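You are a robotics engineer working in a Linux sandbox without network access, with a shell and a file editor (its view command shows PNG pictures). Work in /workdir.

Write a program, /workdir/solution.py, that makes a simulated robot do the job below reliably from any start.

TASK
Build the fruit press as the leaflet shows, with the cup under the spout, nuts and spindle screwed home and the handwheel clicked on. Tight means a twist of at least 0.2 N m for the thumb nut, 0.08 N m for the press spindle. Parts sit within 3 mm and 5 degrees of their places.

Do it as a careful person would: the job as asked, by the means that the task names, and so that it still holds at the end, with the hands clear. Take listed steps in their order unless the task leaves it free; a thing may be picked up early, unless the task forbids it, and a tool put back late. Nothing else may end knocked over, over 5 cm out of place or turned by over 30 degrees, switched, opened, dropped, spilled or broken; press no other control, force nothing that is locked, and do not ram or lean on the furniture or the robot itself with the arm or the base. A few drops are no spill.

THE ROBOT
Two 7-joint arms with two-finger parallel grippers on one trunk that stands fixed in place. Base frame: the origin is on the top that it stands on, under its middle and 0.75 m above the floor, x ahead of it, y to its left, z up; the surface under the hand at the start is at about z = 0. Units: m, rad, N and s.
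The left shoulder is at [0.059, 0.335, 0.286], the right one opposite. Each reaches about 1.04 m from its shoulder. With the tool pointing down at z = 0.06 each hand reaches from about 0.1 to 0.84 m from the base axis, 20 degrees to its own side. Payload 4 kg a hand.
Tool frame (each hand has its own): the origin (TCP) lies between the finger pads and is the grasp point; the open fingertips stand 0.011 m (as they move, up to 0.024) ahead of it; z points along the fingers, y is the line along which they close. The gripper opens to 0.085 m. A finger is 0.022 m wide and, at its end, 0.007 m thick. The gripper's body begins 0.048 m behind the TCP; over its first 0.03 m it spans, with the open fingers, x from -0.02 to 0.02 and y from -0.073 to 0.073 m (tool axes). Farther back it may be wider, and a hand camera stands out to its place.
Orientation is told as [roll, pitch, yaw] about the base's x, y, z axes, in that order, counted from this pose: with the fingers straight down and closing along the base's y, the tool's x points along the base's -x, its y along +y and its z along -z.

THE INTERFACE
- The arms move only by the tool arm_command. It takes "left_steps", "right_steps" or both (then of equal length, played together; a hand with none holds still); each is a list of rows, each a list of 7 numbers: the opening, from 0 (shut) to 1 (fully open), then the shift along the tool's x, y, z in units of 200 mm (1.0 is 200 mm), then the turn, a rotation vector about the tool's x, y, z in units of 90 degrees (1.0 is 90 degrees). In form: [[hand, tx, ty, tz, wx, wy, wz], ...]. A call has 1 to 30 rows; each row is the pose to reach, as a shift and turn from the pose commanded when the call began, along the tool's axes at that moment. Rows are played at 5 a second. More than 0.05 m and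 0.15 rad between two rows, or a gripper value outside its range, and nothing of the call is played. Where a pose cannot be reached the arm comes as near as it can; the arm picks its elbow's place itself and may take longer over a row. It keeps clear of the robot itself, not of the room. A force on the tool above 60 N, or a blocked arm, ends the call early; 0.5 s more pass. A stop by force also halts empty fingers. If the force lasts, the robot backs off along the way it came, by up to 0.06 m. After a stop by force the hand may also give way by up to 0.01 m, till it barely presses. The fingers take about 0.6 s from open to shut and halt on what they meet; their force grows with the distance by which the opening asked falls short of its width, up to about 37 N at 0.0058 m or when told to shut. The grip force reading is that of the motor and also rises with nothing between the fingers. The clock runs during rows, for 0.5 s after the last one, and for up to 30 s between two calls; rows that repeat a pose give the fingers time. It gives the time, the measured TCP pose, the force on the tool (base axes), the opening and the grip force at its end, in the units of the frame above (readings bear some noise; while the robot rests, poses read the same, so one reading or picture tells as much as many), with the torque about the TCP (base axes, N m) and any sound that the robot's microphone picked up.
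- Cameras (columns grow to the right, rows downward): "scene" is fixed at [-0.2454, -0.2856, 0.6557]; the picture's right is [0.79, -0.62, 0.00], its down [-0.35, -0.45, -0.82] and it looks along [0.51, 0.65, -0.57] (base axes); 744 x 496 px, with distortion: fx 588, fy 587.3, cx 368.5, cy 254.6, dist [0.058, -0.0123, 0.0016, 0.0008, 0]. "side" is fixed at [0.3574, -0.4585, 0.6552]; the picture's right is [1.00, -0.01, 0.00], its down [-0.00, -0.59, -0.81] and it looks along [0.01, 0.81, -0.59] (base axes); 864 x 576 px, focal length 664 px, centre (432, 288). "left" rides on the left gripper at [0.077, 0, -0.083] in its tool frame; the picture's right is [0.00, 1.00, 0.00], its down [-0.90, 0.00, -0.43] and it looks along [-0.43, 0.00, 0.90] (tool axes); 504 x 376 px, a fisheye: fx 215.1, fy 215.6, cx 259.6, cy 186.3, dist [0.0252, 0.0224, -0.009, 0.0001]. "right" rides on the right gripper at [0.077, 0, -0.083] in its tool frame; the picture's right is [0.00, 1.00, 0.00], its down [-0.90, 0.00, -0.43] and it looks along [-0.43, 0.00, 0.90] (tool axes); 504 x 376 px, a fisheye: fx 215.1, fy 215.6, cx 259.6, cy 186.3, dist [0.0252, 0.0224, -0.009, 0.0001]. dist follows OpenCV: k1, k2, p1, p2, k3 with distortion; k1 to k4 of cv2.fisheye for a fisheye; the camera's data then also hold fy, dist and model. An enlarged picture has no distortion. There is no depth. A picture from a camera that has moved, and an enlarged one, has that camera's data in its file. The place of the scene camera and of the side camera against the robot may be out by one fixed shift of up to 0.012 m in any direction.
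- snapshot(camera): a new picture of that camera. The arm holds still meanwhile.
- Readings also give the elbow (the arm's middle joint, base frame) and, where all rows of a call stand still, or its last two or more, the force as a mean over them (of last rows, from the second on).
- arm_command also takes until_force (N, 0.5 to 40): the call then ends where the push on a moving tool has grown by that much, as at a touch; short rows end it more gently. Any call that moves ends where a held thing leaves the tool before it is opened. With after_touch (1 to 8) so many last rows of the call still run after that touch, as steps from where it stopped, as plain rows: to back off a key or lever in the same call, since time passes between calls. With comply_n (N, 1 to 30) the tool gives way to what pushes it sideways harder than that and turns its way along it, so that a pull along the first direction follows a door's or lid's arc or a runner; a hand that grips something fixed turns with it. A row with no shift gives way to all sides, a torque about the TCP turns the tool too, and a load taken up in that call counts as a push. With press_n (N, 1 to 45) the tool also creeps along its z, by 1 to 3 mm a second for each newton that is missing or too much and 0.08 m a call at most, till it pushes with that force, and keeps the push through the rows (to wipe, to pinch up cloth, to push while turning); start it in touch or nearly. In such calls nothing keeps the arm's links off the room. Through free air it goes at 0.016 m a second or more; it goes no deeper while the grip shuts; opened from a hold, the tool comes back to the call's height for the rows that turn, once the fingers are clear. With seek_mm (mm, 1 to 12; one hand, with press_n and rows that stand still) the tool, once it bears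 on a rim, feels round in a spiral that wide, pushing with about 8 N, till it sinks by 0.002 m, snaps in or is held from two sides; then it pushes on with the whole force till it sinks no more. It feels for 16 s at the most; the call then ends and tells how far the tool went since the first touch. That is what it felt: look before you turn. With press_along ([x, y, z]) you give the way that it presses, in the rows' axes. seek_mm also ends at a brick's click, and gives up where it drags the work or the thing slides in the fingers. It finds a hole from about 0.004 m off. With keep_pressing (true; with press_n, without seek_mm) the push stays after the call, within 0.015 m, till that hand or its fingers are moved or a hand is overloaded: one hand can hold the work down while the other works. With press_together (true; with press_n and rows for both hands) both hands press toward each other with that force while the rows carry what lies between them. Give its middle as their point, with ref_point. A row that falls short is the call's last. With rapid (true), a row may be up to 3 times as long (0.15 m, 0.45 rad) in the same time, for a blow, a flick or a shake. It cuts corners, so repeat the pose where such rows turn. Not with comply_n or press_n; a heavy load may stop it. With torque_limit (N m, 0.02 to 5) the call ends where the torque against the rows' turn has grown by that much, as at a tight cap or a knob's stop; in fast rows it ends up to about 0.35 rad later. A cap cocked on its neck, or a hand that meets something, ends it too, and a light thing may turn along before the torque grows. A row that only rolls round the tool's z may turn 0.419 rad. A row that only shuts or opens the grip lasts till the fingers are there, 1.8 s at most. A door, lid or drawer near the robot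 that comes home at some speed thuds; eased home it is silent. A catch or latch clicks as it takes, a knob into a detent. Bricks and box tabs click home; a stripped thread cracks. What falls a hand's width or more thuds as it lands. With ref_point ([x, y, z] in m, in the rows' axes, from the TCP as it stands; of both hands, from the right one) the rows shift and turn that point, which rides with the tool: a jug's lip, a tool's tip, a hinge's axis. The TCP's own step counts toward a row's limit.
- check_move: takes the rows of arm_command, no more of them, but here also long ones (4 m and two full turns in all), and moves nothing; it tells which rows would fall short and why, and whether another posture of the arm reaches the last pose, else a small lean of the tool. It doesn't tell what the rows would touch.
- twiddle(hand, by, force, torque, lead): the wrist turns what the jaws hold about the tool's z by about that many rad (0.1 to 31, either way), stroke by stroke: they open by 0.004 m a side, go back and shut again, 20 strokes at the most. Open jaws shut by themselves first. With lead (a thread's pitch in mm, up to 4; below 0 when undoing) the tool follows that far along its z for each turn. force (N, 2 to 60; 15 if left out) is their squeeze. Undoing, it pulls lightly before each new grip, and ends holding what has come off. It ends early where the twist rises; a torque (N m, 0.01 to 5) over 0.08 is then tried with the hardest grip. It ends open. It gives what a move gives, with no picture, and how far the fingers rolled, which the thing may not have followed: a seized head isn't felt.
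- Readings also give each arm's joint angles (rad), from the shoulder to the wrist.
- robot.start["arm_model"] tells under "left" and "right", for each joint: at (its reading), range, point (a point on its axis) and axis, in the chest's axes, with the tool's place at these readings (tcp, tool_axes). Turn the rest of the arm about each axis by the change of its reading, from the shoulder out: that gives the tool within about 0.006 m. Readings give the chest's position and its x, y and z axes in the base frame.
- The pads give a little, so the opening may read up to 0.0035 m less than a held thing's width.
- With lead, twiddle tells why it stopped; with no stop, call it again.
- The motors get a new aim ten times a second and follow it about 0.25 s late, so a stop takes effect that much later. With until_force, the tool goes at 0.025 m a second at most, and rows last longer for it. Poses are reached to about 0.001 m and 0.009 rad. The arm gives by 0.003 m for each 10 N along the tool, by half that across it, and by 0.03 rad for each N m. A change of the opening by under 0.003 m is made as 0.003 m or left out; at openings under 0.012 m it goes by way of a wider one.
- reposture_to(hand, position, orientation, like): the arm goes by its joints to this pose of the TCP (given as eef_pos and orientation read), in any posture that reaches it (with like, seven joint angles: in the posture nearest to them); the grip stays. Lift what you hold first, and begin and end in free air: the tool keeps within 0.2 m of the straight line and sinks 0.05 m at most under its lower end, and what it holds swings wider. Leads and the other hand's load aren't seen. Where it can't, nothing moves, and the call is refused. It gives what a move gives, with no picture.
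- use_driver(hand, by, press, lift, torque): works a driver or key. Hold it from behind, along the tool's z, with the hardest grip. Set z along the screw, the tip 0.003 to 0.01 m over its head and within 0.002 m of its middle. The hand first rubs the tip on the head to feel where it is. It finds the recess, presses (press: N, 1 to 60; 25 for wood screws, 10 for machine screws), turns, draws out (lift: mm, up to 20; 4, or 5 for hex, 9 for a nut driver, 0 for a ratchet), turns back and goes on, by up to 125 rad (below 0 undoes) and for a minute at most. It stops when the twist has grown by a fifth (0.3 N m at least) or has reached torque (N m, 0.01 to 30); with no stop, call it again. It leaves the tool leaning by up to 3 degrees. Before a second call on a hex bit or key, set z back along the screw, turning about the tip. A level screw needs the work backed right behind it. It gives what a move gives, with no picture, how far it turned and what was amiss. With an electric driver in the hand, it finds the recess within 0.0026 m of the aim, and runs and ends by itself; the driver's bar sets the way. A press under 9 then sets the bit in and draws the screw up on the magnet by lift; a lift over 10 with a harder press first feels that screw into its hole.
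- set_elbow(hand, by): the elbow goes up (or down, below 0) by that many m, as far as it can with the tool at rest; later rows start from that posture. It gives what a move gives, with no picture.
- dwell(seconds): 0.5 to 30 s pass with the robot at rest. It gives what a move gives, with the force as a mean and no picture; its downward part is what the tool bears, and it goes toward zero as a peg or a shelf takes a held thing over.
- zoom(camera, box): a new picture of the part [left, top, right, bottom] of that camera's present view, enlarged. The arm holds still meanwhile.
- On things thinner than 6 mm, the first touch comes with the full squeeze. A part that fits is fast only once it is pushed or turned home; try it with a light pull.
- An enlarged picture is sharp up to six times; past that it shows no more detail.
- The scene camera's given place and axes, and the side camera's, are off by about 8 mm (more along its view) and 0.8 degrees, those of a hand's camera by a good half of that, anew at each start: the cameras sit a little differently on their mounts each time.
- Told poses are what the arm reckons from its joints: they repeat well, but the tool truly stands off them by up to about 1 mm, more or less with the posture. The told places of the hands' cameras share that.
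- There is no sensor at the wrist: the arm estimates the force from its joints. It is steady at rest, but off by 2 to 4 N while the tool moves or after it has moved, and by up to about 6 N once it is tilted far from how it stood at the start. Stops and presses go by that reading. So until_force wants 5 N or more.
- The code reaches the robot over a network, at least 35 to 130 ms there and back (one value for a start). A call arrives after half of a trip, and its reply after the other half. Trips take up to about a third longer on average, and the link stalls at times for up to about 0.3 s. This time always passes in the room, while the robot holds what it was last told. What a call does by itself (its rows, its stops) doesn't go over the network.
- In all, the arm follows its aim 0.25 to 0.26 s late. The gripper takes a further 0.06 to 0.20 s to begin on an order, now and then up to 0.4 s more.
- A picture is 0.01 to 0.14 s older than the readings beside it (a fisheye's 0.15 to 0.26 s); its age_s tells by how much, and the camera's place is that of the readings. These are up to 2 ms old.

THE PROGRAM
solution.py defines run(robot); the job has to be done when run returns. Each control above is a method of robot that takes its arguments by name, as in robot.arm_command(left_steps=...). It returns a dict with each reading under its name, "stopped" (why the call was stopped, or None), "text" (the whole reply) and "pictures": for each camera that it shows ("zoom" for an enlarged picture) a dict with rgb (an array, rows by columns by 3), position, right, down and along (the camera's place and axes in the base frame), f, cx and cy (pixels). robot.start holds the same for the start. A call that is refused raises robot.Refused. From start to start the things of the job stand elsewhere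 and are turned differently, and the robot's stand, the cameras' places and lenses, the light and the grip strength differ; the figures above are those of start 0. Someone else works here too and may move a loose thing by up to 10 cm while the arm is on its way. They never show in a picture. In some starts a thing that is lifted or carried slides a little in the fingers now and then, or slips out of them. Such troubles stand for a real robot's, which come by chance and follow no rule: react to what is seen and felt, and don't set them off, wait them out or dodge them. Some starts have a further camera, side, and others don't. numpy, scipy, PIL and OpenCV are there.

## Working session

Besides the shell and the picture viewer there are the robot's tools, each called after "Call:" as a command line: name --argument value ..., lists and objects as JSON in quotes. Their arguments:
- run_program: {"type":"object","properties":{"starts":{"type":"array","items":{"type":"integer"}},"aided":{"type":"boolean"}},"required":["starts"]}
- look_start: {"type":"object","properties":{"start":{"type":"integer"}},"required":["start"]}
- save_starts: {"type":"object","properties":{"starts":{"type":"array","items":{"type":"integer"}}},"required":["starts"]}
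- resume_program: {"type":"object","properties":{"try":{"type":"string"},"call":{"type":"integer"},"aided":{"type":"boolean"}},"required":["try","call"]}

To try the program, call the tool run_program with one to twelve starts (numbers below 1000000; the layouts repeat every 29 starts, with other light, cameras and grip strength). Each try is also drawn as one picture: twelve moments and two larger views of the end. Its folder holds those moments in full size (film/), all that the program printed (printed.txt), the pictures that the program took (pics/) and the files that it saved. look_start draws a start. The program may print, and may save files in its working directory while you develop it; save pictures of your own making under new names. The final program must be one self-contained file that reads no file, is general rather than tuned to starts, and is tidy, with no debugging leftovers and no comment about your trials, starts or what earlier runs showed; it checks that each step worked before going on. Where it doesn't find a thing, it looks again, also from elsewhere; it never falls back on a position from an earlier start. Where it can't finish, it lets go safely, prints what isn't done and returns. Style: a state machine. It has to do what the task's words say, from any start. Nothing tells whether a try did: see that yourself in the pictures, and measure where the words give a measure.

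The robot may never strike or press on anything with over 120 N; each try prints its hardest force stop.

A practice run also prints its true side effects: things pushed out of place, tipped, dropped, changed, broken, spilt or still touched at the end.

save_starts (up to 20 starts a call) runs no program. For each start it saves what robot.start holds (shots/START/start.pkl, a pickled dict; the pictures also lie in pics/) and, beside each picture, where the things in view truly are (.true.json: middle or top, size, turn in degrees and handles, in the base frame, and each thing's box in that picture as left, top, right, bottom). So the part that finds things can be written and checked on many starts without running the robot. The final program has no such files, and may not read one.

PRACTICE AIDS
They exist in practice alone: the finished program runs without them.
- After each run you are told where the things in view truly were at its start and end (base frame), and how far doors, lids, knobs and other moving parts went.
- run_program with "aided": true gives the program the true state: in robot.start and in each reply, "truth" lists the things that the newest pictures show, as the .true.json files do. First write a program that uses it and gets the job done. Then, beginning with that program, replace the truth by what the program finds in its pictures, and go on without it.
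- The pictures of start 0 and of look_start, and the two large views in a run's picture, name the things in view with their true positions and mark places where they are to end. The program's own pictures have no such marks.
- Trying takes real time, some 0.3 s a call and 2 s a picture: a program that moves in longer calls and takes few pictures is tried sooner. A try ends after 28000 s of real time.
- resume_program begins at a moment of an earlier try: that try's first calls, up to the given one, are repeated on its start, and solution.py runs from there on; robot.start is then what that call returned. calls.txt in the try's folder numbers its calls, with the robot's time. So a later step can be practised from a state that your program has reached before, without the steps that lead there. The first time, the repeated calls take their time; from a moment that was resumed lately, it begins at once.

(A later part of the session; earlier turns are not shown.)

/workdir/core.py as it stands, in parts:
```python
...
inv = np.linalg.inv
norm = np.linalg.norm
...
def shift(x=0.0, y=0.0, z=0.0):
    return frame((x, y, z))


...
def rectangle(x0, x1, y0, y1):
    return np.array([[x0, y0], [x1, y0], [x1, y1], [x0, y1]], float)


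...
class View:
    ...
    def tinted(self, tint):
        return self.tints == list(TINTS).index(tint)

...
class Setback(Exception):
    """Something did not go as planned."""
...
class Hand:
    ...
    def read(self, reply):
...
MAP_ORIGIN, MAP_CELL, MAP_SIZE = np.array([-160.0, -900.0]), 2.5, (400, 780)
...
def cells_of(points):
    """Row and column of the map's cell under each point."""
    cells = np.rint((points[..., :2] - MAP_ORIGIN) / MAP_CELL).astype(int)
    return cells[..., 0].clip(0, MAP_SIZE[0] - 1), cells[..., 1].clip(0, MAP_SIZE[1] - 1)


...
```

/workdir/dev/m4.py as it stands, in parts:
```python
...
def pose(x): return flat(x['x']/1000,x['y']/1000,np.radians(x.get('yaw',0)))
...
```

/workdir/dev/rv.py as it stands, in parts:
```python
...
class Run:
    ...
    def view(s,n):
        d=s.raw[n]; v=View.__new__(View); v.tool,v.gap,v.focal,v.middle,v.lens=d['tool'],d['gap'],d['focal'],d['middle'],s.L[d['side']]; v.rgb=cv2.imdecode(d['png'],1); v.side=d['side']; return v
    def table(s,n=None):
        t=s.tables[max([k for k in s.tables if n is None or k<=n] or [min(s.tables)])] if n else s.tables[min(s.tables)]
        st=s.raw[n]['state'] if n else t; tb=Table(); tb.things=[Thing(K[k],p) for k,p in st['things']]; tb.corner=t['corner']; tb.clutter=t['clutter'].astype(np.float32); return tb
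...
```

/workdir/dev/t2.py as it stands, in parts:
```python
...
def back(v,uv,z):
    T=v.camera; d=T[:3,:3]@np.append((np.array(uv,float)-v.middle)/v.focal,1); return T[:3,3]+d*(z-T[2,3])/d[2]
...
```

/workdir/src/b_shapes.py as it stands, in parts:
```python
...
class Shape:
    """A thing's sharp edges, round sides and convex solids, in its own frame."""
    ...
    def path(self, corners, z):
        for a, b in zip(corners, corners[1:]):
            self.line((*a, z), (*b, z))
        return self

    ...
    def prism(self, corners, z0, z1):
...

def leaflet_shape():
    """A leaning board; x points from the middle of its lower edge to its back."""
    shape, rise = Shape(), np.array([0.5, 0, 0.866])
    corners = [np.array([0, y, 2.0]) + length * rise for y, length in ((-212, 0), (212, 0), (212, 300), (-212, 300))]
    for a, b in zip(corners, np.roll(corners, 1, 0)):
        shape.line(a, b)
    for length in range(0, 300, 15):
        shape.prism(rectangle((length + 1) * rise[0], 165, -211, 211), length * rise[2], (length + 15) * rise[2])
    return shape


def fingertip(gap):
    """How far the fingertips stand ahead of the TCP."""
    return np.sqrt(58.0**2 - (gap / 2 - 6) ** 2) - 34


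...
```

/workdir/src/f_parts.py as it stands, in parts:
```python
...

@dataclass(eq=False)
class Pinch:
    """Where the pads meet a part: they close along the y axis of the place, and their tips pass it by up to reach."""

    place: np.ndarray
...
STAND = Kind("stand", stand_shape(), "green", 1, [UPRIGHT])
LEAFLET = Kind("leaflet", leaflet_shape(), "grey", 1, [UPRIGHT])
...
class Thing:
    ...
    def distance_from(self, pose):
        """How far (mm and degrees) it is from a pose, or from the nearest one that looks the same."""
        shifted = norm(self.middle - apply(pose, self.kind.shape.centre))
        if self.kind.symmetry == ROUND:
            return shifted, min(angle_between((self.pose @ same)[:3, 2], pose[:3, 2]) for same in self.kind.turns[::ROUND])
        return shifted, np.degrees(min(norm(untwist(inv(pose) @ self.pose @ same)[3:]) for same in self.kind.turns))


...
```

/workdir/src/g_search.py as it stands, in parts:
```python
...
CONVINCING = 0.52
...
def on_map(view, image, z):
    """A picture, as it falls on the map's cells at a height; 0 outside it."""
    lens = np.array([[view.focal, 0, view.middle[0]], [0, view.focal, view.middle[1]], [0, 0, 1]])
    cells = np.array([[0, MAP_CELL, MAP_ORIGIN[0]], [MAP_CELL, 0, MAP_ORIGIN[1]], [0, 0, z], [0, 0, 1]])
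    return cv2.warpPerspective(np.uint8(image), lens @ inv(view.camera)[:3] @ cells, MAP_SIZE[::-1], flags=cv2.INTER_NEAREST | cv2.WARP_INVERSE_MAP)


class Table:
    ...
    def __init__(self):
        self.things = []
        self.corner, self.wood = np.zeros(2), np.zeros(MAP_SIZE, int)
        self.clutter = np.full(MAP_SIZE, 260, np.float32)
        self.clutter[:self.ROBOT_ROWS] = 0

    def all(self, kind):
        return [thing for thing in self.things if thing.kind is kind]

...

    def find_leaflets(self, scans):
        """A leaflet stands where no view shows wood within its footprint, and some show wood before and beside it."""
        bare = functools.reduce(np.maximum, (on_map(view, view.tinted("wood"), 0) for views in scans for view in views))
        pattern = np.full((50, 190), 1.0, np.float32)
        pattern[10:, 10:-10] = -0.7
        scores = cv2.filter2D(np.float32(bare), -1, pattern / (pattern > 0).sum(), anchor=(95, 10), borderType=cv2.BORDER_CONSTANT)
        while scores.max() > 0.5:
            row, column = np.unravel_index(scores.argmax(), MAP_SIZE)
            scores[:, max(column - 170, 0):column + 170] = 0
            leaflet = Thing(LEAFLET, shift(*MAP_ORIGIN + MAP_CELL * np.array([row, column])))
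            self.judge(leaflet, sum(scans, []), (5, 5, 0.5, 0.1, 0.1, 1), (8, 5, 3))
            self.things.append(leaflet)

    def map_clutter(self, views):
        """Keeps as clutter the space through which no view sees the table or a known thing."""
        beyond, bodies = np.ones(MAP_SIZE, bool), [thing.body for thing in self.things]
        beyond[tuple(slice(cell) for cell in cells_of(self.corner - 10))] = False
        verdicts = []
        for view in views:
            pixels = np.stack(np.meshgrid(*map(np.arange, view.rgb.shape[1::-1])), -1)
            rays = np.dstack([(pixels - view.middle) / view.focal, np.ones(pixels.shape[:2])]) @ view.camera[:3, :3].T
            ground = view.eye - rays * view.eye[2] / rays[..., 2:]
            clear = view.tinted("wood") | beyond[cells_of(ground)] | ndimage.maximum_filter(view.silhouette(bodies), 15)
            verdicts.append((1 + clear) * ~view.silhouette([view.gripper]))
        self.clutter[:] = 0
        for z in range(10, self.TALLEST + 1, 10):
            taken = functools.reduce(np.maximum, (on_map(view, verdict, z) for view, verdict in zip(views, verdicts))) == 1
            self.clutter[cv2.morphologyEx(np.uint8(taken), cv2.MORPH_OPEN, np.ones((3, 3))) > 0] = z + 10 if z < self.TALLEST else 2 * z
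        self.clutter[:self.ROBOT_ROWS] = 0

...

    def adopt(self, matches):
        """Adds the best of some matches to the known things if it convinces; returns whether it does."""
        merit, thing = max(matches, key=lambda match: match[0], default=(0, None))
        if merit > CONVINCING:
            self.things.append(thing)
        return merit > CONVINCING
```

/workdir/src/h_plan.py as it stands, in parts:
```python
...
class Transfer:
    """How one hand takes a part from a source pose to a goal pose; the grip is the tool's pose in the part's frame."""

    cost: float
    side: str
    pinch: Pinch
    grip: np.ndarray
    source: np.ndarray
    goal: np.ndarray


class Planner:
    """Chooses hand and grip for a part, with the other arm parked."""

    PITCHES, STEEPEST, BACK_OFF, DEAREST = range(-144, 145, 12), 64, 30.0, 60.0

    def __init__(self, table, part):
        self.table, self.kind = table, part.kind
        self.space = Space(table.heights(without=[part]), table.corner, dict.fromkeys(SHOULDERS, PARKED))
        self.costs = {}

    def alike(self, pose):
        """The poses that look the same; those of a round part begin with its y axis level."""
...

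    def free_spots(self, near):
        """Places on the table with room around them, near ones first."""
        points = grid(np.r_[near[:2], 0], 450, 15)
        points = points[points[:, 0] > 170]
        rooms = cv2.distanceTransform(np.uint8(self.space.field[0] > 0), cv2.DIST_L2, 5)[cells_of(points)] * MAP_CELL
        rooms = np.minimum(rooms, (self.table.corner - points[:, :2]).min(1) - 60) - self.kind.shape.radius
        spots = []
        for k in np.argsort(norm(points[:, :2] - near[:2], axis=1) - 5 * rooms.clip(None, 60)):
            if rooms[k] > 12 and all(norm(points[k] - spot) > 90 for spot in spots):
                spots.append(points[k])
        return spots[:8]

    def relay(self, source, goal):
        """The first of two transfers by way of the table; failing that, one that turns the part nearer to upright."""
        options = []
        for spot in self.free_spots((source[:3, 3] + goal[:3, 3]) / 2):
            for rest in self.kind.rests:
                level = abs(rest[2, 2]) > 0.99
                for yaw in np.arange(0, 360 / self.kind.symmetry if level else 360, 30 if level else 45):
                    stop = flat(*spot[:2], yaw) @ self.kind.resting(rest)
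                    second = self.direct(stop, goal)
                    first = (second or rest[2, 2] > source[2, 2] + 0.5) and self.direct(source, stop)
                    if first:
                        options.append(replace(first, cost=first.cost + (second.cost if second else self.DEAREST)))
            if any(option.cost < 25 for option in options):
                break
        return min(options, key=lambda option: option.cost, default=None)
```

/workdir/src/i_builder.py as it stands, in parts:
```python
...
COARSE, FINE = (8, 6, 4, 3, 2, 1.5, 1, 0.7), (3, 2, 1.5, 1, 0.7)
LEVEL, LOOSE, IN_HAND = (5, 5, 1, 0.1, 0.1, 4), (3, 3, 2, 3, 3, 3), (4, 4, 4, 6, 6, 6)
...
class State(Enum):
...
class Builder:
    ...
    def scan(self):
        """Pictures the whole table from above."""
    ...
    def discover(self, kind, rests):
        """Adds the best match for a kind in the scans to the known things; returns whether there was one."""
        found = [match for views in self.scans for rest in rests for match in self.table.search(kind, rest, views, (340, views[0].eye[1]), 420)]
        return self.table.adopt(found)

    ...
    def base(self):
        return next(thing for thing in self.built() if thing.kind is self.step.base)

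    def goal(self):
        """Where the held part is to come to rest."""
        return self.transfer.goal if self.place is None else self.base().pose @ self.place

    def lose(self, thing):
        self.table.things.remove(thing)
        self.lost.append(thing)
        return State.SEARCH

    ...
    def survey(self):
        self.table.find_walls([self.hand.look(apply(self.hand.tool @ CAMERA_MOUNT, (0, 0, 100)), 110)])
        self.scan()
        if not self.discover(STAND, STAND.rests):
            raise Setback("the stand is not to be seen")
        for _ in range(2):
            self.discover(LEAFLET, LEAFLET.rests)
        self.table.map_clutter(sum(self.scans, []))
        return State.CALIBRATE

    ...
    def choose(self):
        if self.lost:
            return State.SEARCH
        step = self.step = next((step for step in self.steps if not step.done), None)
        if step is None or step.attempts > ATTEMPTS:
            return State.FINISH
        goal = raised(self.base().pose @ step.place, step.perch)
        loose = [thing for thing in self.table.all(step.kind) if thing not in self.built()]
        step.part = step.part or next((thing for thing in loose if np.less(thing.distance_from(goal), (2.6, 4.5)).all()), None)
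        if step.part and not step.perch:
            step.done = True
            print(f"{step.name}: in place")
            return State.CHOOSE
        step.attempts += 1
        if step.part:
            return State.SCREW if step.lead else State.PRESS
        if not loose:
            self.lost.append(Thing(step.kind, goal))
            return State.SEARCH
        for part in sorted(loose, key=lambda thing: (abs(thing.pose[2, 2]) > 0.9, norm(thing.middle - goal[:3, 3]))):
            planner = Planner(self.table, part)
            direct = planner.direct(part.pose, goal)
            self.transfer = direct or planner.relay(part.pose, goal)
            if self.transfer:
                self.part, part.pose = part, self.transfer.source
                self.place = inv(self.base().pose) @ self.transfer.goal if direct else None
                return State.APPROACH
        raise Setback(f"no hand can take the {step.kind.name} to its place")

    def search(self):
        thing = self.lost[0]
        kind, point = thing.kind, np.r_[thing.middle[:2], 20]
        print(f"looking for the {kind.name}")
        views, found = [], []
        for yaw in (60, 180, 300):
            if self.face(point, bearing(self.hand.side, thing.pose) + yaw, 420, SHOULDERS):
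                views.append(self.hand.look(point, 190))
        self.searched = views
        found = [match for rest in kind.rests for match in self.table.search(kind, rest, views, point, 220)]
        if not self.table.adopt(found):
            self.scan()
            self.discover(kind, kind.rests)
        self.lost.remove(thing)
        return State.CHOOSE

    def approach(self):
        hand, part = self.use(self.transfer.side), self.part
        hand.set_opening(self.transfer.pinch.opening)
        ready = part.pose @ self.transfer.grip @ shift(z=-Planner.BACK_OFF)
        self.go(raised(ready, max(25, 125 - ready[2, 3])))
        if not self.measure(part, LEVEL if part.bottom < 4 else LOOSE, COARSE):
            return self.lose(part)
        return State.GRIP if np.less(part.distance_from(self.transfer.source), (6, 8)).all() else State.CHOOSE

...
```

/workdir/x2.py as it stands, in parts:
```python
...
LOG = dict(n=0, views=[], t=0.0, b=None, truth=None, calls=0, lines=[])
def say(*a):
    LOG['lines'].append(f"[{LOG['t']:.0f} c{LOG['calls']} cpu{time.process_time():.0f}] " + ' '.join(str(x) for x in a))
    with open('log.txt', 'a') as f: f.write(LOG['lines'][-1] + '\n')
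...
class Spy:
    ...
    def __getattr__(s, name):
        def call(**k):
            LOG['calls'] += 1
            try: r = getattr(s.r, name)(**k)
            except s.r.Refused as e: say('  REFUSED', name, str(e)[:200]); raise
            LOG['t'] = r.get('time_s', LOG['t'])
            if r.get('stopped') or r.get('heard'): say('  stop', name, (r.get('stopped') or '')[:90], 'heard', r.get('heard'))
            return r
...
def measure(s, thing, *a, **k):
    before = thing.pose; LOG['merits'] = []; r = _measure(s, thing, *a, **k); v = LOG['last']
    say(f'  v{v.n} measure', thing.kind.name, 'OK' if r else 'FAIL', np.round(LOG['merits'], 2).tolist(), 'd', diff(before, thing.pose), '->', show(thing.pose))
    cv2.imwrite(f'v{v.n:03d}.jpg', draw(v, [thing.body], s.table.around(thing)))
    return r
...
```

```bash
cd /workdir && export OMP_NUM_THREADS=1 OPENCV_FOR_THREADS_NUM=1; python3 - <<'EOF'
p='src/g_search.py'; s=open(p).read()
old=s[s.index('    def find_leaflets'):s.index('    def map_clutter')]
new='''    def find_leaflets(self, views):
        """A leaflet stands where no view shows wood within its footprint, and some show wood before and beside it."""
        bare = functools.reduce(np.maximum, (on_map(view, view.tinted("wood"), 0) for view in views))
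        pattern = np.ones((50, 190), np.float32)
        pattern[10:, 10:-10] = -0.7
        scores = cv2.filter2D(np.float32(bare), -1, pattern / (pattern > 0).sum(), anchor=(95, 10), borderType=cv2.BORDER_CONSTANT)
        scores[cells_of(self.corner - 120)[0]:] = 0
        while scores.max() > 0.55:
            row, column = np.unravel_index(scores.argmax(), MAP_SIZE)
            scores[:, max(column - 170, 0):column + 170] = 0
            self.things.append(Thing(LEAFLET, shift(*MAP_ORIGIN + MAP_CELL * np.array([row - 1, column]))))

'''
s=s.replace(old,new)
s=s.replace('''        self.things = []
''','''        self.things, self.refuted = [], []
''')
old=s[s.index('    def adopt'):]
new='''    def adopt(self, matches):
        """Adds the best of some matches to the known things if it convinces; returns whether it does.

        A match counts for less each time that a closer look has refuted it.
        """
        def trust(match):
            merit, thing = match
            return merit - 0.12 * sum(other.kind is thing.kind and thing.is_at(other.pose, 8, 20) for other in self.refuted)

        best = max(matches, key=trust, default=None)
        if not best or trust(best) < CONVINCING:
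            return False
        self.things.append(best[1])
        return True
'''
s=s.replace(old,new)
open(p,'w').write(s)

p='src/f_parts.py'; s=open(p).read()
s=s.replace('''

@dataclass(eq=False)
class Step:''','''
    def is_at(self, pose, millimetres, degrees):
        return bool(np.less(self.distance_from(pose), (millimetres, degrees)).all())


@dataclass(eq=False)
class Step:''')
open(p,'w').write(s)

p='src/b_shapes.py'; s=open(p).read()
old=s[s.index('def leaflet_shape'):s.index('def fingertip')]
new='''def leaflet_shape():
    """A board that leans back by 30 degrees; x points from the middle of its lower edge to its back."""
    shape = Shape()
    for x in np.arange(0, 150, 7.5):
        shape.prism(rectangle(x, 165, -213, 213), x * 1.732, (x + 7.5) * 1.732)
    return shape


'''
s=s.replace(old,new); open(p,'w').write(s)

p='src/h_plan.py'; s=open(p).read()
s=s.replace('''    def free_spots(self, near):''','''    def best(self, source, goal):
        """A direct transfer, unless one by way of the table is much easier."""
        direct = self.direct(source, goal)
        if direct and direct.cost < self.EASY:
            return direct
        return min(filter(None, (direct, self.relay(source, goal))), key=lambda transfer: transfer.cost, default=None)

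    def free_spots(self, near):''')
s=s.replace('''PITCHES, STEEPEST, BACK_OFF, DEAREST = range(-144, 145, 12), 64, 30.0, 60.0''','''PITCHES, STEEPEST, BACK_OFF = range(-144, 145, 12), 64, 30.0
    EASY, DEAREST = 24.0, 60.0''')
s=s.replace('''    goal: np.ndarray

''','''    goal: np.ndarray
    final: bool = True

''')
s=s.replace('''options.append(replace(first, cost=first.cost + (second.cost if second else self.DEAREST)))
            if any(option.cost < 25 for option in options):''','''options.append(replace(first, cost=first.cost + (second.cost if second else self.DEAREST) + 3, final=False))
            if any(option.cost < self.EASY + 6 for option in options):''')
open(p,'w').write(s)

p='src/i_builder.py'; s=open(p).read()
s=s.replace('''        for _ in range(2):
            self.discover(LEAFLET, LEAFLET.rests)
        self.table.map_clutter''','''        self.table.map_clutter''')
s=s.replace('''        self.scan()
        if not self.discover(STAND''','''        self.scan()
        self.table.things = []
        self.table.find_leaflets(sum(self.scans, []))
        if not self.discover(STAND''')
s=s.replace('''        for _ in range(2):
            self.discover(LEAFLET, LEAFLET.rests)
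''','''        self.table.find_leaflets(sum(self.scans, []))
''')
s=s.replace("np.less(thing.distance_from(goal), (2.6, 4.5)).all()","thing.is_at(goal, 2.6, 4.5)")
s=s.replace("np.less(part.distance_from(self.transfer.source), (6, 8)).all()","part.is_at(self.transfer.source, 6, 8)")
old=s[s.index("        for part in sorted(loose"):s.index('''        raise Setback(f"no hand can take''')]
new='''        for part in sorted(loose, key=lambda thing: (abs(thing.pose[2, 2]) > 0.9, norm(thing.middle - goal[:3, 3]))):
            self.transfer = Planner(self.table, part).best(part.pose, goal)
            if self.transfer:
                self.part, part.pose = part, self.transfer.source
                self.place = inv(self.base().pose) @ self.transfer.goal if self.transfer.final else None
                return State.APPROACH
'''
s=s.replace(old,new)
s=s.replace('''        if not self.measure(part, LEVEL if part.bottom < 4 else LOOSE, COARSE):
            return self.lose(part)''','''        if not self.measure(part, LEVEL if part.bottom < 4 else LOOSE, COARSE):
            self.table.refuted.append(part)
            return self.lose(part)''')
s=s.replace("        self.searched = views\n","")
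open(p,'w').write(s)

p='x2.py'; s=open(p).read()
s=s.replace("say('  REFUSED', name, str(e)[:200]); raise","say('  REFUSED', name, str(e)[:200], np.round(LOG['b'].hand.joints, 2).tolist(), np.round(k.get('like', 0), 2).tolist()); raise")
open(p,'w').write(s)
EOF
python3 build.py x2.py; python3 - <<'EOF'
import sys; sys.path.insert(0,'/workdir/dev')
from rv import *
R=Run('026_start9')
for n in range(85,135):
    if n in R.raw and 225<R.raw[n]['state']['calls']<240: print(n,R.raw[n]['state']['calls'],R.raw[n]['side'],R.raw[n]['state']['joints'])
EOF
sed -n 58,72p runs/026_start9/log.txt | cut -c1-200; sed -n 118,128p runs/026_start0/log.txt | cut -c1-200; rm -rf runs/026*/pics runs/00[2-5]*/pics runs/01*/pics runs/02[0-5]*/pics
```

```text
1707 lines
99 230 left {'left': array([1.75, 0.46, 0.02, 1.33, 0.2 , 1.32, 1.65]), 'right': array([ 0.09,  0.05, -0.  ,  0.6 , -0.  ,  1.3 ,  0.  ])}
100 239 left {'left': array([1.74, 0.46, 0.  , 1.33, 0.21, 1.32, 1.64]), 'right': array([ 0.09,  0.05, -0.  ,  0.6 , -0.  ,  1.3 ,  0.  ])}
[345 c180 cpu66]   adopt False stave 0.39 [ 238.2 -189.5   17.4   62.8   90.   -12.4] next ['0.14', '0.14']
[381 c220 cpu73]   adopt False stave 0.21 [  90.6 -276.7   18.   -88.    90.   -46.2] next ['0.19', '0.15']
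[381 c220 cpu73] CHOOSE stave 1 right
[381 c220 cpu74]   plan stave 1 left cost 3.6 w 36 lean 0 0  [ 192.6 -222.9   12.3   -0.    -0.   102.7] [388.9 -78.1  63.6  -0.   -0.1  10.9]
[381 c220 cpu74] APPROACH stave 1 right
[399 c225 cpu75]   v98 measure stave FAIL [0.0] d [-0.  0.  0. -0. -0.  0.] -> [ 192.6 -222.9   12.3   -0.    -0.   102.7]
[399 c225 cpu75] SEARCH stave 1 left
[415 c231 cpu77]   REFUSED reposture_to it found no way there; nothing moved
[417 c233 cpu77]   REFUSED reposture_to it found no way there; nothing moved
[418 c235 cpu77]   REFUSED reposture_to it found no way there; nothing moved
[418 c235 cpu77]   EXC Refused it found no way there; nothing moved
[418 c235 cpu77] RECOVER stave 1 left
[420 c236 cpu77] CHOOSE stave 1 left
[420 c236 cpu77] SEARCH stave 1 left
[452 c249 cpu80]   adopt False stave 0.41 [ 250.  -217.2    0.4    0.     0.    98.6] next ['0.19', '0.19']
[806 c573 cpu174] GRIP stave 1 left
[808 c575 cpu174]   v319 measure stave OK [0.78] d [-1.2  1.6 -0.8  0.8  0.6  0. ] -> [260.5  43.2  11.4   0.7  -0.3 101.8]
[819 c583 cpu174] CARRY stave 1 left
[819 c584 cpu174]   v320 measure stave OK [0.74] d [-0.3 -0.9 -1.  -1.2  0.2  0.3] -> [261.2  43.1  45.2  -0.5  -0.1 102.1]
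[831 c587 cpu175] SEAT stave 1 left
[831 c588 cpu175]   v321 base pan OK 0.92 d [ 0.   0.1  0.  -0.  -0.   0.2] -> [389.2 336.4  59.3  -0.1  -0.1 177.7]
[831 c589 cpu175]   v322 measure stave OK [0.97] d [-0.4  0.7  2.3  1.   0.4  0. ] -> [388.8 297.  130.8   0.9   0.2  -2.3]
[832 c590 cpu175]   stop arm_command stopped in row 1 (left hand): the force on the tool changed by as much as was asked; the c heard None
[832 c590 cpu175]   EXC Setback the hand touched something on its way
[832 c590 cpu175] RECOVER stave 1 left
[834 c591 cpu175] CARRY stave 1 left
```

Call:
run_program --starts '[34,0,9,2,3,11]'

```text
start 34: the program ran to its end; ended at 1319 s after 913 calls; force stops 0; side effects: none; picture: runs/027_start34/film.png
truly, at the start (base frame, m): press stand middle [0.407, 0.072, 0.101], turned -87.0 degrees; juice cup middle [0.194, 0.294, 0.02], turned -131.0 degrees; juice pan middle [0.447, 0.364, 0.012], turned 140.0 degrees; oak stave middle [0.262, -0.158, 0.047], turned -95.0 degrees; oak stave middle [0.256, -0.23, 0.047], turned -95.0 degrees; oak stave middle [0.302, -0.162, 0.047], turned -95.0 degrees; oak stave middle [0.296, -0.233, 0.047], turned -95.0 degrees; oak stave middle [0.342, -0.165, 0.047], turned -95.0 degrees; oak stave middle [0.336, -0.237, 0.047], turned -95.0 degrees; basket hoop middle [0.158, 0.15, 0.008], turned -81.0 degrees; press plunger middle [0.447, -0.131, 0.039], turned -91.0 degrees; press yoke middle [0.154, -0.106, 0.01], turned -109.0 degrees; thumb nut middle [0.164, 0.04, 0.008], turned -141.0 degrees; thumb nut middle [0.269, 0.036, 0.008], turned 114.0 degrees; press spindle middle [0.493, -0.244, 0.014], turned -35.0 degrees; handwheel middle [0.56, -0.362, 0.009], turned 116.0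 degrees
truly, at the end (base frame, m): press stand middle [0.407, 0.072, 0.101], turned -87.0 degrees; juice cup middle [0.341, 0.069, 0.033], turned 165.0 degrees; juice pan middle [0.424, 0.073, 0.072], turned -87.0 degrees; oak stave middle [0.472, 0.055, 0.099], turned -117.0 degrees; oak stave middle [0.252, -0.229, 0.047], turned -95.0 degrees; oak stave middle [0.434, 0.114, 0.099], turned 4.0 degrees; oak stave middle [0.292, -0.233, 0.047], turned -95.0 degrees; oak stave middle [0.439, 0.033, 0.099], turned 4.0 degrees; oak stave middle [0.47, 0.096, 0.099], turned -57.0 degrees; basket hoop middle [0.158, 0.15, 0.008], turned -81.0 degrees; press plunger middle [0.447, -0.131, 0.039], turned -91.0 degrees; press yoke middle [0.154, -0.106, 0.01], turned -109.0 degrees; thumb nut middle [0.164, 0.04, 0.008], turned -141.0 degrees; thumb nut middle [0.269, 0.036, 0.008], turned 114.0 degrees; press spindle middle [0.493, -0.244, 0.014], turned -35.0 degrees; handwheel middle [0.56, -0.362, 0.009], turned 116.0 degrees
cup: in place
pan: in place
stave 1: in place
stave 2: in place
stave 3: in place
stave 4: in place
looking for the stave
looking for the stave
looking for the stave
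looking for the stave
looking for the stave
looking for the stave
looking for the stave
looking for the stave
looking for the stave
looking for the stave
looking for the stave
Not done: stave 5, stave 6, hoop, plunger, yoke, thumb nut 1, thumb nut 2, spindle, handwheel

start 0: the program ran to its end; ended at 1677 s after 926 calls; force stops 0; side effects: none; picture: runs/027_start0/film.png
truly, at the start (base frame, m): press stand middle [0.359, 0.338, 0.101], turned -92.0 degrees; juice cup middle [0.421, 0.64, 0.02], turned 78.0 degrees; juice pan middle [0.422, 0.52, 0.012], turned -90.0 degrees; oak stave middle [0.247, 0.113, 0.047], turned -78.0 degrees; oak stave middle [0.263, 0.043, 0.047], turned -78.0 degrees; oak stave middle [0.286, 0.122, 0.047], turned -78.0 degrees; oak stave middle [0.302, 0.051, 0.047], turned -78.0 degrees; oak stave middle [0.325, 0.13, 0.047], turned -78.0 degrees; oak stave middle [0.341, 0.06, 0.047], turned -78.0 degrees; basket hoop middle [0.143, 0.601, 0.008], turned 161.0 degrees; press plunger middle [0.441, 0.156, 0.039], turned -93.0 degrees; press yoke middle [0.134, 0.153, 0.01], turned 108.0 degrees; thumb nut middle [0.448, 0.71, 0.008], turned -26.0 degrees; thumb nut middle [0.205, 0.414, 0.008], turned -140.0 degrees; press spindle middle [0.514, 0.014, 0.014], turned -62.0 degrees; handwheel middle [0.598, 0.013, 0.009], turned -113.0 degrees
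truly, at the end (base frame, m): press stand middle [0.359, 0.338, 0.101], turned -92.0 degrees; juice cup middle [0.293, 0.341, 0.033], turned 40.0 degrees; juice pan middle [0.377, 0.338, 0.072], turned -92.0 degrees; oak stave middle [0.423, 0.316, 0.099], turned 59.0 degrees; oak stave middle [0.356, 0.358, 0.099], turned 59.0 degrees; oak stave middle [0.391, 0.378, 0.099], turned -2.0 degrees; oak stave middle [0.354, 0.319, 0.099], turned -61.0 degrees; oak stave middle [0.388, 0.297, 0.099], turned 178.0 degrees; oak stave middle [0.425, 0.356, 0.099], turned -62.0 degrees; basket hoop middle [0.389, 0.337, 0.129], turned 88.0 degrees; press plunger middle [0.389, 0.337, 0.115], turned -122.0 degrees; press yoke middle [0.39, 0.336, 0.176], turned -92.0 degrees; thumb nut middle [0.393, 0.42, 0.19], turned -86.0 degrees; thumb nut middle [0.386, 0.254, 0.19], turned 166.0 degrees; press spindle middle [0.39, 0.336, 0.187], turned -60.0 degrees; handwheel middle [0.39, 0.336, 0.211], turned -87.0 degrees
cup: in place
pan: in place
stave 1: in place
stave 2: in place
stave 3: in place
stave 4: in place
stave 5: in place
stave 6: in place
hoop: in place
plunger: in place
yoke: in place
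thumb nut 1: screwed home
thumb nut 2: screwed home
spindle: screwed home
press: the handwheel has not clicked on
press: the handwheel has not clicked on
press: the handwheel has not clicked on
press: the handwheel has not clicked on
press: the handwheel has not clicked on
press: the handwheel has not clicked on
press: the handwheel has not clicked on
press: the handwheel has not clicked on
press: the handwheel has not clicked on
press: the handwheel has not clicked on
Not done: handwheel

start 9: the program ran to its end; ended at 1862 s after 1013 calls; force stops 0; side effects: none; picture: runs/027_start9/film.png
truly, at the start (base frame, m): press stand middle [0.353, -0.045, 0.101], turned -80.0 degrees; juice cup middle [0.352, 0.388, 0.02], turned -101.0 degrees; juice pan middle [0.326, 0.186, 0.012], turned -89.0 degrees; oak stave middle [0.154, -0.23, 0.047], turned -78.0 degrees; oak stave middle [0.168, -0.3, 0.047], turned -78.0 degrees; oak stave middle [0.193, -0.221, 0.047], turned -78.0 degrees; oak stave middle [0.207, -0.292, 0.047], turned -78.0 degrees; oak stave middle [0.232, -0.213, 0.047], turned -78.0 degrees; oak stave middle [0.247, -0.284, 0.047], turned -78.0 degrees; basket hoop middle [0.083, 0.176, 0.008], turned -127.0 degrees; press plunger middle [0.38, -0.21, 0.039], turned -90.0 degrees; press yoke middle [0.178, -0.019, 0.01], turned -84.0 degrees; thumb nut middle [0.166, 0.285, 0.008], turned -127.0 degrees; thumb nut middle [0.104, 0.061, 0.008], turned -172.0 degrees; press spindle middle [0.414, -0.325, 0.014], turned -107.0 degrees; handwheel middle [0.593, -0.298, 0.009], turned 134.0 degrees
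truly, at the end (base frame, m): press stand middle [0.353, -0.045, 0.101], turned -80.0 degrees; juice cup middle [0.288, -0.057, 0.033], turned -55.0 degrees; juice pan middle [0.37, -0.041, 0.072], turned -80.0 degrees; oak stave middle [0.412, -0.014, 0.099], turned -50.0 degrees; oak stave middle [0.345, -0.025, 0.099], turned -110.0 degrees; oak stave middle [0.375, 0.0, 0.099], turned -170.0 degrees; oak stave middle [0.352, -0.065, 0.099], turned -49.0 degrees; oak stave middle [0.39, -0.078, 0.099], turned -170.0 degrees; oak stave middle [0.42, -0.053, 0.099], turned -110.0 degrees; basket hoop middle [0.382, -0.039, 0.129], turned -140.0 degrees; press plunger middle [0.382, -0.041, 0.115], turned -74.0 degrees; press yoke middle [0.382, -0.038, 0.176], turned -79.0 degrees; thumb nut middle [0.397, -0.121, 0.19], turned -150.0 degrees; thumb nut middle [0.367, 0.043, 0.19], turned 146.0 degrees; press spindle middle [0.382, -0.038, 0.187], turned 144.0 degrees; handwheel middle [0.382, -0.038, 0.211], turned -112.0 degrees
cup: in place
pan: in place
stave 1: in place
stave 2: in place
stave 3: in place
stave 4: in place
stave 5: in place
stave 6: in place
hoop: in place
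plunger: in place
yoke: in place
thumb nut 1: screwed home
thumb nut 2: screwed home
seat: the spindle does not go into its place
spindle: screwed home
handwheel: clicked on
The fruit press is built.

start 2: the program ran to its end; ended at 2082 s after 1199 calls; force stops 0; side effects: none; picture: runs/027_start2/film.png
truly, at the start (base frame, m): press stand middle [0.378, 0.026, 0.101], turned -86.0 degrees; juice cup middle [0.177, 0.328, 0.02], turned 174.0 degrees; juice pan middle [0.402, 0.354, 0.012], turned -51.0 degrees; oak stave middle [0.249, -0.131, 0.047], turned -96.0 degrees; oak stave middle [0.242, -0.203, 0.047], turned -96.0 degrees; oak stave middle [0.289, -0.135, 0.047], turned -96.0 degrees; oak stave middle [0.282, -0.207, 0.047], turned -96.0 degrees; oak stave middle [0.328, -0.139, 0.047], turned -96.0 degrees; oak stave middle [0.321, -0.211, 0.047], turned -96.0 degrees; basket hoop middle [0.194, 0.216, 0.008], turned -22.0 degrees; press plunger middle [0.449, -0.152, 0.039], turned -106.0 degrees; press yoke middle [0.23, 0.02, 0.01], turned -90.0 degrees; thumb nut middle [0.163, 0.084, 0.008], turned 57.0 degrees; thumb nut middle [0.15, 0.031, 0.008], turned -93.0 degrees; press spindle middle [0.131, -0.175, 0.014], turned 99.0 degrees; handwheel middle [0.61, -0.295, 0.009], turned 97.0 degrees
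truly, at the end (base frame, m): press stand middle [0.378, 0.025, 0.101], turned -87.0 degrees; juice cup middle [0.311, 0.021, 0.033], turned 169.0 degrees; juice pan middle [0.394, 0.027, 0.072], turned -86.0 degrees; oak stave middle [0.25, 0.175, 0.004], turned -40.0 degrees; oak stave middle [0.371, 0.047, 0.099], turned -116.0 degrees; oak stave middle [0.404, 0.068, 0.099], turned 4.0 degrees; oak stave middle [0.373, 0.006, 0.099], turned -56.0 degrees; oak stave middle [0.409, -0.011, 0.099], turned 4.0 degrees; oak stave middle [0.44, 0.05, 0.099], turned -57.0 degrees; basket hoop middle [0.406, 0.028, 0.129], turned 34.0 degrees; press plunger middle [0.405, 0.027, 0.115], turned -69.0 degrees; press yoke middle [0.407, 0.026, 0.176], turned -86.0 degrees; thumb nut middle [0.403, 0.11, 0.19], turned 11.0 degrees; thumb nut middle [0.413, -0.056, 0.19], turned -139.0 degrees; press spindle middle [0.407, 0.026, 0.187], turned 18.0 degrees; handwheel middle [0.407, 0.026, 0.211], turned -162.0 degrees
cup: in place
pan: in place
stave 1: in place
stave 2: in place
stave 3: in place
seat: the stave 4 does not go into its place
looking for the stave
stave 4: in place
stave 5: in place
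stave 6: in place
seat: the hoop does not go into its place
put_down: the hand touched something on its way
put_down: the hand touched something on its way
put_down: the hand touched something on its way
put_down: the hand touched something on its way
put_down: the hand touched something on its way
looking for the hoop
seat: the hoop does not go into its place
hoop: in place
plunger: in place
yoke: in place
thumb nut 1: screwed home
thumb nut 2: screwed home
solution.py:1337: UserWarning: Gimbal lock detected. Setting third angle to zero since it is not possible to uniquely determine all angles.
  state = getattr(self, state.name.lower())()
looking for the spindle
spindle: screwed home
handwheel: clicked on
The fruit press is built.

start 3: the program ran to its end; ended at 514 s after 296 calls; force stops 0; side effects: none; picture: runs/027_start3/film.png
truly, at the start (base frame, m): press stand middle [0.326, -0.008, 0.101], turned -90.0 degrees; juice cup middle [0.248, 0.326, 0.02], turned -77.0 degrees; juice pan middle [0.365, 0.179, 0.012], turned -95.0 degrees; oak stave middle [0.198, -0.253, 0.047], turned -80.0 degrees; oak stave middle [0.21, -0.324, 0.047], turned -80.0 degrees; oak stave middle [0.237, -0.246, 0.047], turned -80.0 degrees; oak stave middle [0.25, -0.317, 0.047], turned -80.0 degrees; oak stave middle [0.276, -0.239, 0.047], turned -80.0 degrees; oak stave middle [0.289, -0.31, 0.047], turned -80.0 degrees; basket hoop middle [0.038, 0.121, 0.008], turned -95.0 degrees; press plunger middle [0.083, -0.183, 0.039], turned 32.0 degrees; press yoke middle [0.185, -0.048, 0.01], turned -89.0 degrees; thumb nut middle [0.112, -0.002, 0.008], turned 72.0 degrees; thumb nut middle [0.1, -0.066, 0.008], turned 36.0 degrees; press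 spindle middle [0.379, -0.359, 0.014], turned -6.0 degrees; handwheel middle [0.451, -0.254, 0.009], turned -5.0 degrees
truly, at the end (base frame, m): press stand middle [0.326, -0.008, 0.101], turned -90.0 degrees; juice cup middle [0.26, -0.008, 0.033], turned -86.0 degrees; juice pan middle [0.375, 0.177, 0.012], turned -89.0 degrees; oak stave middle [0.198, -0.253, 0.047], turned -80.0 degrees; oak stave middle [0.21, -0.324, 0.047], turned -80.0 degrees; oak stave middle [0.237, -0.246, 0.047], turned -80.0 degrees; oak stave middle [0.25, -0.317, 0.047], turned -80.0 degrees; oak stave middle [0.276, -0.239, 0.047], turned -80.0 degrees; oak stave middle [0.289, -0.31, 0.047], turned -80.0 degrees; basket hoop middle [0.038, 0.121, 0.008], turned -95.0 degrees; press plunger middle [0.083, -0.183, 0.039], turned 32.0 degrees; press yoke middle [0.185, -0.048, 0.01], turned -89.0 degrees; thumb nut middle [0.112, -0.002, 0.008], turned 72.0 degrees; thumb nut middle [0.1, -0.066, 0.008], turned 36.0 degrees; press spindle middle [0.379, -0.359, 0.014], turned -6.0 degrees; handwheel middle [0.451, -0.254, 0.009], turned -5.0 degrees
looking for the cup
cup: in place
grip: the fingers met something on their way round the pan
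grip: the fingers met something on their way round the pan
grip: the fingers met something on their way round the pan
grip: the fingers met something on their way round the pan
grip: the fingers met something on their way round the pan
grip: the fingers met something on their way round the pan
grip: the fingers met something on their way round the pan
grip: the fingers met something on their way round the pan
grip: the fingers met something on their way round the pan
Not done: pan, stave 1, stave 2, stave 3, stave 4, stave 5, stave 6, hoop, plunger, yoke, thumb nut 1, thumb nut 2, spindle, handwheel

start 11: the program ran to its end; ended at 1681 s after 1125 calls; force stops 0; side effects: none; picture: runs/027_start11/film.png
truly, at the start (base frame, m): press stand middle [0.38, 0.405, 0.101], turned -89.0 degrees; juice cup middle [0.391, 0.812, 0.02], turned -44.0 degrees; juice pan middle [0.388, 0.622, 0.012], turned -91.0 degrees; oak stave middle [0.249, 0.21, 0.047], turned -98.0 degrees; oak stave middle [0.239, 0.139, 0.047], turned -98.0 degrees; oak stave middle [0.289, 0.204, 0.047], turned -98.0 degrees; oak stave middle [0.278, 0.133, 0.047], turned -98.0 degrees; oak stave middle [0.329, 0.199, 0.047], turned -98.0 degrees; oak stave middle [0.318, 0.127, 0.047], turned -98.0 degrees; basket hoop middle [0.123, 0.655, 0.008], turned -40.0 degrees; press plunger middle [0.409, 0.244, 0.039], turned -96.0 degrees; press yoke middle [0.235, 0.452, 0.01], turned -85.0 degrees; thumb nut middle [0.168, 0.402, 0.008], turned -83.0 degrees; thumb nut middle [0.268, 0.587, 0.008], turned -112.0 degrees; press spindle middle [0.584, 0.117, 0.014], turned -136.0 degrees; handwheel middle [0.505, 0.189, 0.009], turned -90.0 degrees
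truly, at the end (base frame, m): press stand middle [0.38, 0.405, 0.101], turned -89.0 degrees; juice cup middle [0.314, 0.403, 0.033], turned -57.0 degrees; juice pan middle [0.397, 0.407, 0.072], turned -89.0 degrees; oak stave middle [0.445, 0.387, 0.099], turned 59.0 degrees; oak stave middle [0.307, 0.891, 0.004], turned -117.0 degrees; oak stave middle [0.409, 0.45, 0.099], turned 1.0 degrees; oak stave middle [0.344, 0.639, 0.004], turned 59.0 degrees; oak stave middle [0.411, 0.367, 0.099], turned 1.0 degrees; oak stave middle [0.367, 0.116, 0.004], turned -88.0 degrees; basket hoop middle [0.123, 0.655, 0.008], turned -40.0 degrees; press plunger middle [0.409, 0.244, 0.039], turned -96.0 degrees; press yoke middle [0.235, 0.452, 0.01], turned -85.0 degrees; thumb nut middle [0.168, 0.402, 0.008], turned -83.0 degrees; thumb nut middle [0.268, 0.587, 0.008], turned -112.0 degrees; press spindle middle [0.584, 0.117, 0.014], turned -136.0 degrees; handwheel middle [0.505, 0.189, 0.009], turned -90.0 degrees
cup: in place
pan: in place
stave 1: in place
stave 2: in place
stave 3: in place
seat: the stave 4 does not go into its place
seat: the stave 4 does not go into its place
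looking for the stave
seat: the stave 4 does not go into its place
seat: the stave 4 does not go into its place
looking for the stave
grip: the fingers met something on their way round the stave
looking for the stave
looking for the stave
carry: the part slipped out of the fingers
looking for the stave
Not done: stave 4, stave 5, stave 6, hoop, plunger, yoke, thumb nut 1, thumb nut 2, spindle, handwheel
```

```bash
cd /workdir; rm -rf runs/027*/pics; cat > dev/lg.sh <<'EOF'
#!/bin/bash
# lg.sh RUN pattern [before] [after] [count]
grep -m ${5:-1} -B ${3:-10} -A ${4:-5} -E "$2" /workdir/runs/*$1/log.txt | sed -E 's/ cpu[0-9]+\]/]/; s/ +/ /g; s/-0\. /0 /g; s/ 0\. / 0 /g; s/stop arm_command stopped in //; s/the force on the tool changed by as much as was asked.*heard/TOUCH/' | cut -c1-190
EOF
chmod +x dev/lg.sh; dev/lg.sh 027_start34 "FAIL" 4 12; echo; dev/lg.sh 027_start0 "PRESS" 10 14; echo;  dev/lg.sh 027_start3 "FAIL" 4 36
```

```text
[542 c352] CHOOSE stave 4 left
[542 c352] CHOOSE stave 4 left
[542 c352] plan stave 5 left cost 0.4 w 8 lean 0 0 [ 297.8 -232. 12.2 0 0 85.3] [403.5 51.3 63.1 0 0 122.8]
[542 c352] APPROACH stave 5 left
[548 c356] v104 measure stave FAIL [0.0] d [ 0 0. 0 0. 0 -0.] -> [ 297.8 -232. 12.2 0 0 85.3]
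[548 c356] SEARCH stave 5 left
[571 c364] adopt False stave 0.15 [ 235.4 -257.5 18. -169.6 90. -89.1] next ['0.13', '0.12']
[604 c404] adopt False stave 0.39 [ 272.5 -294.8 18. -89. 90. -21.8] next ['0.36', '0.23']
[604 c404] CHOOSE stave 5 right
[604 c404] plan stave 5 left cost 0.4 w 8 lean 0 0 [ 257.9 -228.7 12.2 0 0 85.3] [403.5 51.3 63.1 0 0 122.8]
[604 c404] APPROACH stave 5 right
[620 c409] v138 measure stave FAIL [0.0] d [ 0 0 0 0. 0 -0.] -> [ 257.9 -228.7 12.2 0 0 85.3]
[620 c409] SEARCH stave 5 left
[641 c415] adopt False stave 0.27 [ 241.2 -241.4 0.2 0 0 89.2] next ['0.24', '0.22']
[673 c455] adopt True stave 0.62 [ 241.7 -225.8 0 0 0 78.4] next ['0.42', '0.42']
[673 c455] CHOOSE stave 5 right
[673 c455] plan stave 5 left cost 0.4 w 8 lean 0 0 [ 241.7 -225.8 0 0 0 78.4] [403.5 51.3 63.1 0 0 122.8]

[1448 c776] v225 measure handwheel OK [0.99] d [-0.3 -0.2 0.4 -0.2 1. 0 ] -> [597.9 13.3 35.8 -0.2 1. 152.2]
[1456 c779] SEAT handwheel left
[1456 c780] v226 base yoke OK 1.00 d [ 0.1 -0.1 -0.3 0 0 0 ] -> [388.9 335.6 163.9 0 0 -91.9]
[1456 c781] v227 measure handwheel OK [0.95] d [-0.6 0 0.6 0.1 0.3 0 ] -> [389.5 335.6 252.6 0.2 0.2 178. ]
[1461 c785] v228 base yoke OK 0.96 d [-0.1 -0.4 -0.2 0 0 0 ] -> [388.5 335.7 163.7 0 0 -91.9]
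[1461 c786] v229 measure handwheel OK [0.9] d [-0.1 0 0.1 0.1 0.1 0 ] -> [389.1 335.6 221.9 0 -0.1 178. ]
[1469 c792] row 9 (left hand): TOUCH None
[1469 c792] CHECK handwheel left
[1472 c795] v230 measure handwheel OK [0.97] d [0.1 0.2 0.2 0.4 0.7 0 ] -> [390.2 335.9 204.6 0.3 0.9 178. ]
[1472 c795] CHOOSE handwheel left
[1472 c795] PRESS handwheel left
[1490 c803] row 6 (left hand): TOUCH None
[1493 c804] stop arm_command heard snap
[1496 c807] v231 base yoke OK 0.96 d [-0.6 1.2 0 0 0 0 ] -> [389.8 336.2 163.7 0 0 -91.9]
[1496 c808] v232 measure handwheel OK [0.94] d [ 2.2 1.1 -1.2 0.7 -0.7 0 ] -> [389.2 335.4 203.3 0.9 0.2 178. ]
[1496 c808] EXC Setback the handwheel has not clicked on
[1496 c808] RECOVER handwheel left
[1498 c809] CHOOSE handwheel left
[1498 c809] PRESS handwheel left
[1510 c817] row 6 (left hand): TOUCH None
[1516 c821] v233 base yoke OK 0.94 d [-0.1 0 0. 0 0 0 ] -> [389.8 336.3 163.7 -0.1 0 -91.9]
[1516 c822] v234 measure handwheel OK [0.98] d [ 0.1 0 0.1 0.2 -0.1 0 ] -> [389.2 335.5 203.4 1.1 0.1 178. ]
[1516 c822] EXC Setback the handwheel has not clicked on
[1516 c822] RECOVER handwheel left
[1518 c823] CHOOSE handwheel left

[129 c79] plan cup right cost 0.3 w 42 lean 0 0 [ 247.8 326. 0 0 0 -112.5] [260.1 -7.5 13.1 -0.1 0.1 179.6]
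[129 c79] APPROACH cup left
[172 c86] v48 measure cup OK [0.9] d [ 1.5 0.4 -0.6 0 0 2.8] -> [ 247.6 324.5 -0.5 0 0 -109.7]
[172 c86] GRIP cup right
[181 c92] v49 measure cup FAIL [0.0] d [0. 0 0. 0 0. 0.] -> [ 247.6 324.5 -0.5 0 0 -109.7]
[184 c93] SEARCH cup right
[211 c104] adopt True cup 0.84 [281.9 364.5 -0.3 0 0 9. ] next []
[211 c104] CHOOSE cup left
[211 c104] plan cup left cost 1.0 w 42 lean 12 12 [ 281.9 364.5 -0.3 0 0 -171. ] [260.1 -7.5 13.1 -0.1 0.1 179.6]
[211 c104] APPROACH cup left
[230 c111] v53 measure cup OK [0.87] d [-0.3 0.9 -0.2 0 0 0 ] -> [ 282.4 363.6 -0.5 0 0 -171. ]
[230 c111] GRIP cup left
[239 c117] v54 measure cup OK [0.73] d [ 0.2 -0.1 0.1 0 0 0 ] -> [ 282.1 363.7 -0.3 0 0 -171. ]
[250 c125] CARRY cup left
[250 c126] v55 measure cup OK [0.55] d [-0.1 0.5 0.1 1.1 2.2 0 ] -> [ 282.2 363.5 35. 1.1 2.2 -171. ]
[259 c130] SEAT cup left
[259 c131] v56 base stand OK 0.77 d [ 0.5 0.3 0.2 0 0 0 ] -> [355.6 -8.4 -0.6 -0.1 0.1 179.6]
[259 c132] v57 measure cup OK [0.59] d [ 0.4 0.2 -0.9 0.7 0.7 0 ] -> [259.3 -7.4 52. 0.6 0.6 179.7]
[267 c138] v58 base stand OK 0.89 d [ 0.9 -0.1 0.1 0 0 0 ] -> [354.7 -8.3 -0.5 -0.1 0.1 179.6]
[267 c139] v59 measure cup OK [0.64] d [ 0.6 1. -0.3 1.4 -0.3 0 ] -> [258.9 -8.9 22.7 1.1 -0.2 179.7]
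[275 c145] row 7 (left hand): TOUCH None
[275 c145] CHECK cup left
[278 c148] v60 measure cup OK [0.94] d [-1.1 -0.1 0.1 0.1 -0.1 0 ] -> [259.4 -7.9 13.6 0 -0.1 179.7]
[278 c148] CHOOSE cup left
[278 c148] CHOOSE cup left
[278 c148] plan pan right cost 1.0 w 3.5 lean 0 0 [371.9 186.4 0.6 -0.1 0.1 176.6] [354.7 -8.5 59.5 -0.1 0.1 179.6]
[278 c148] APPROACH pan left
[292 c155] v61 measure pan OK [0.41, 0.43, 0.43, 0.4, 0.4, 0.38] d [ 1.3 0.3 -0.2 0 0 120.6] -> [370.6 186.2 0.4 0.2 0.1 -62.8]
[292 c155] CHOOSE pan right
[292 c155] plan pan left cost 0.9 w 3.5 lean 0 0 [370.6 186.2 0.4 0.2 0.1 -62.8] [354.7 -8.5 59.5 -0.1 0.1 179.6]
[292 c155] APPROACH pan right
[306 c161] v62 measure pan OK [0.45, 0.35, 0.35, 0.36, 0.4, 0.38] d [ 1.7 0.2 0.2 0 0 -2.8] -> [371.5 184.7 0.6 0.2 0.1 -65.5]
[306 c161] GRIP pan left
[316 c167] v63 measure pan OK [0.44] d [-0.4 0.2 0.2 0 0 -0.2] -> [371.6 185.2 0.8 0.2 0.1 -65.7]
[324 c173] row 7 (left hand): TOUCH None
[324 c173] EXC Setback the fingers met something on their way round the pan
[324 c173] RECOVER pan left
[326 c174] CHOOSE pan left
[326 c174] plan pan left cost 0.8 w 3.5 lean 0 0 [371.6 185.2 0.8 0.2 0.1 -65.7] [354.7 -8.5 59.5 -0.1 0.1 179.6]
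[326 c174] APPROACH pan left
[328 c176] v64 measure pan OK [0.91, 0.89, 0.47, 0.9, 1.0, 0.51] d [ 8.6 3. -2. 0 0 -119.3] -> [377.9 178.6 -1.2 -0.1 0.1 174.9]
```

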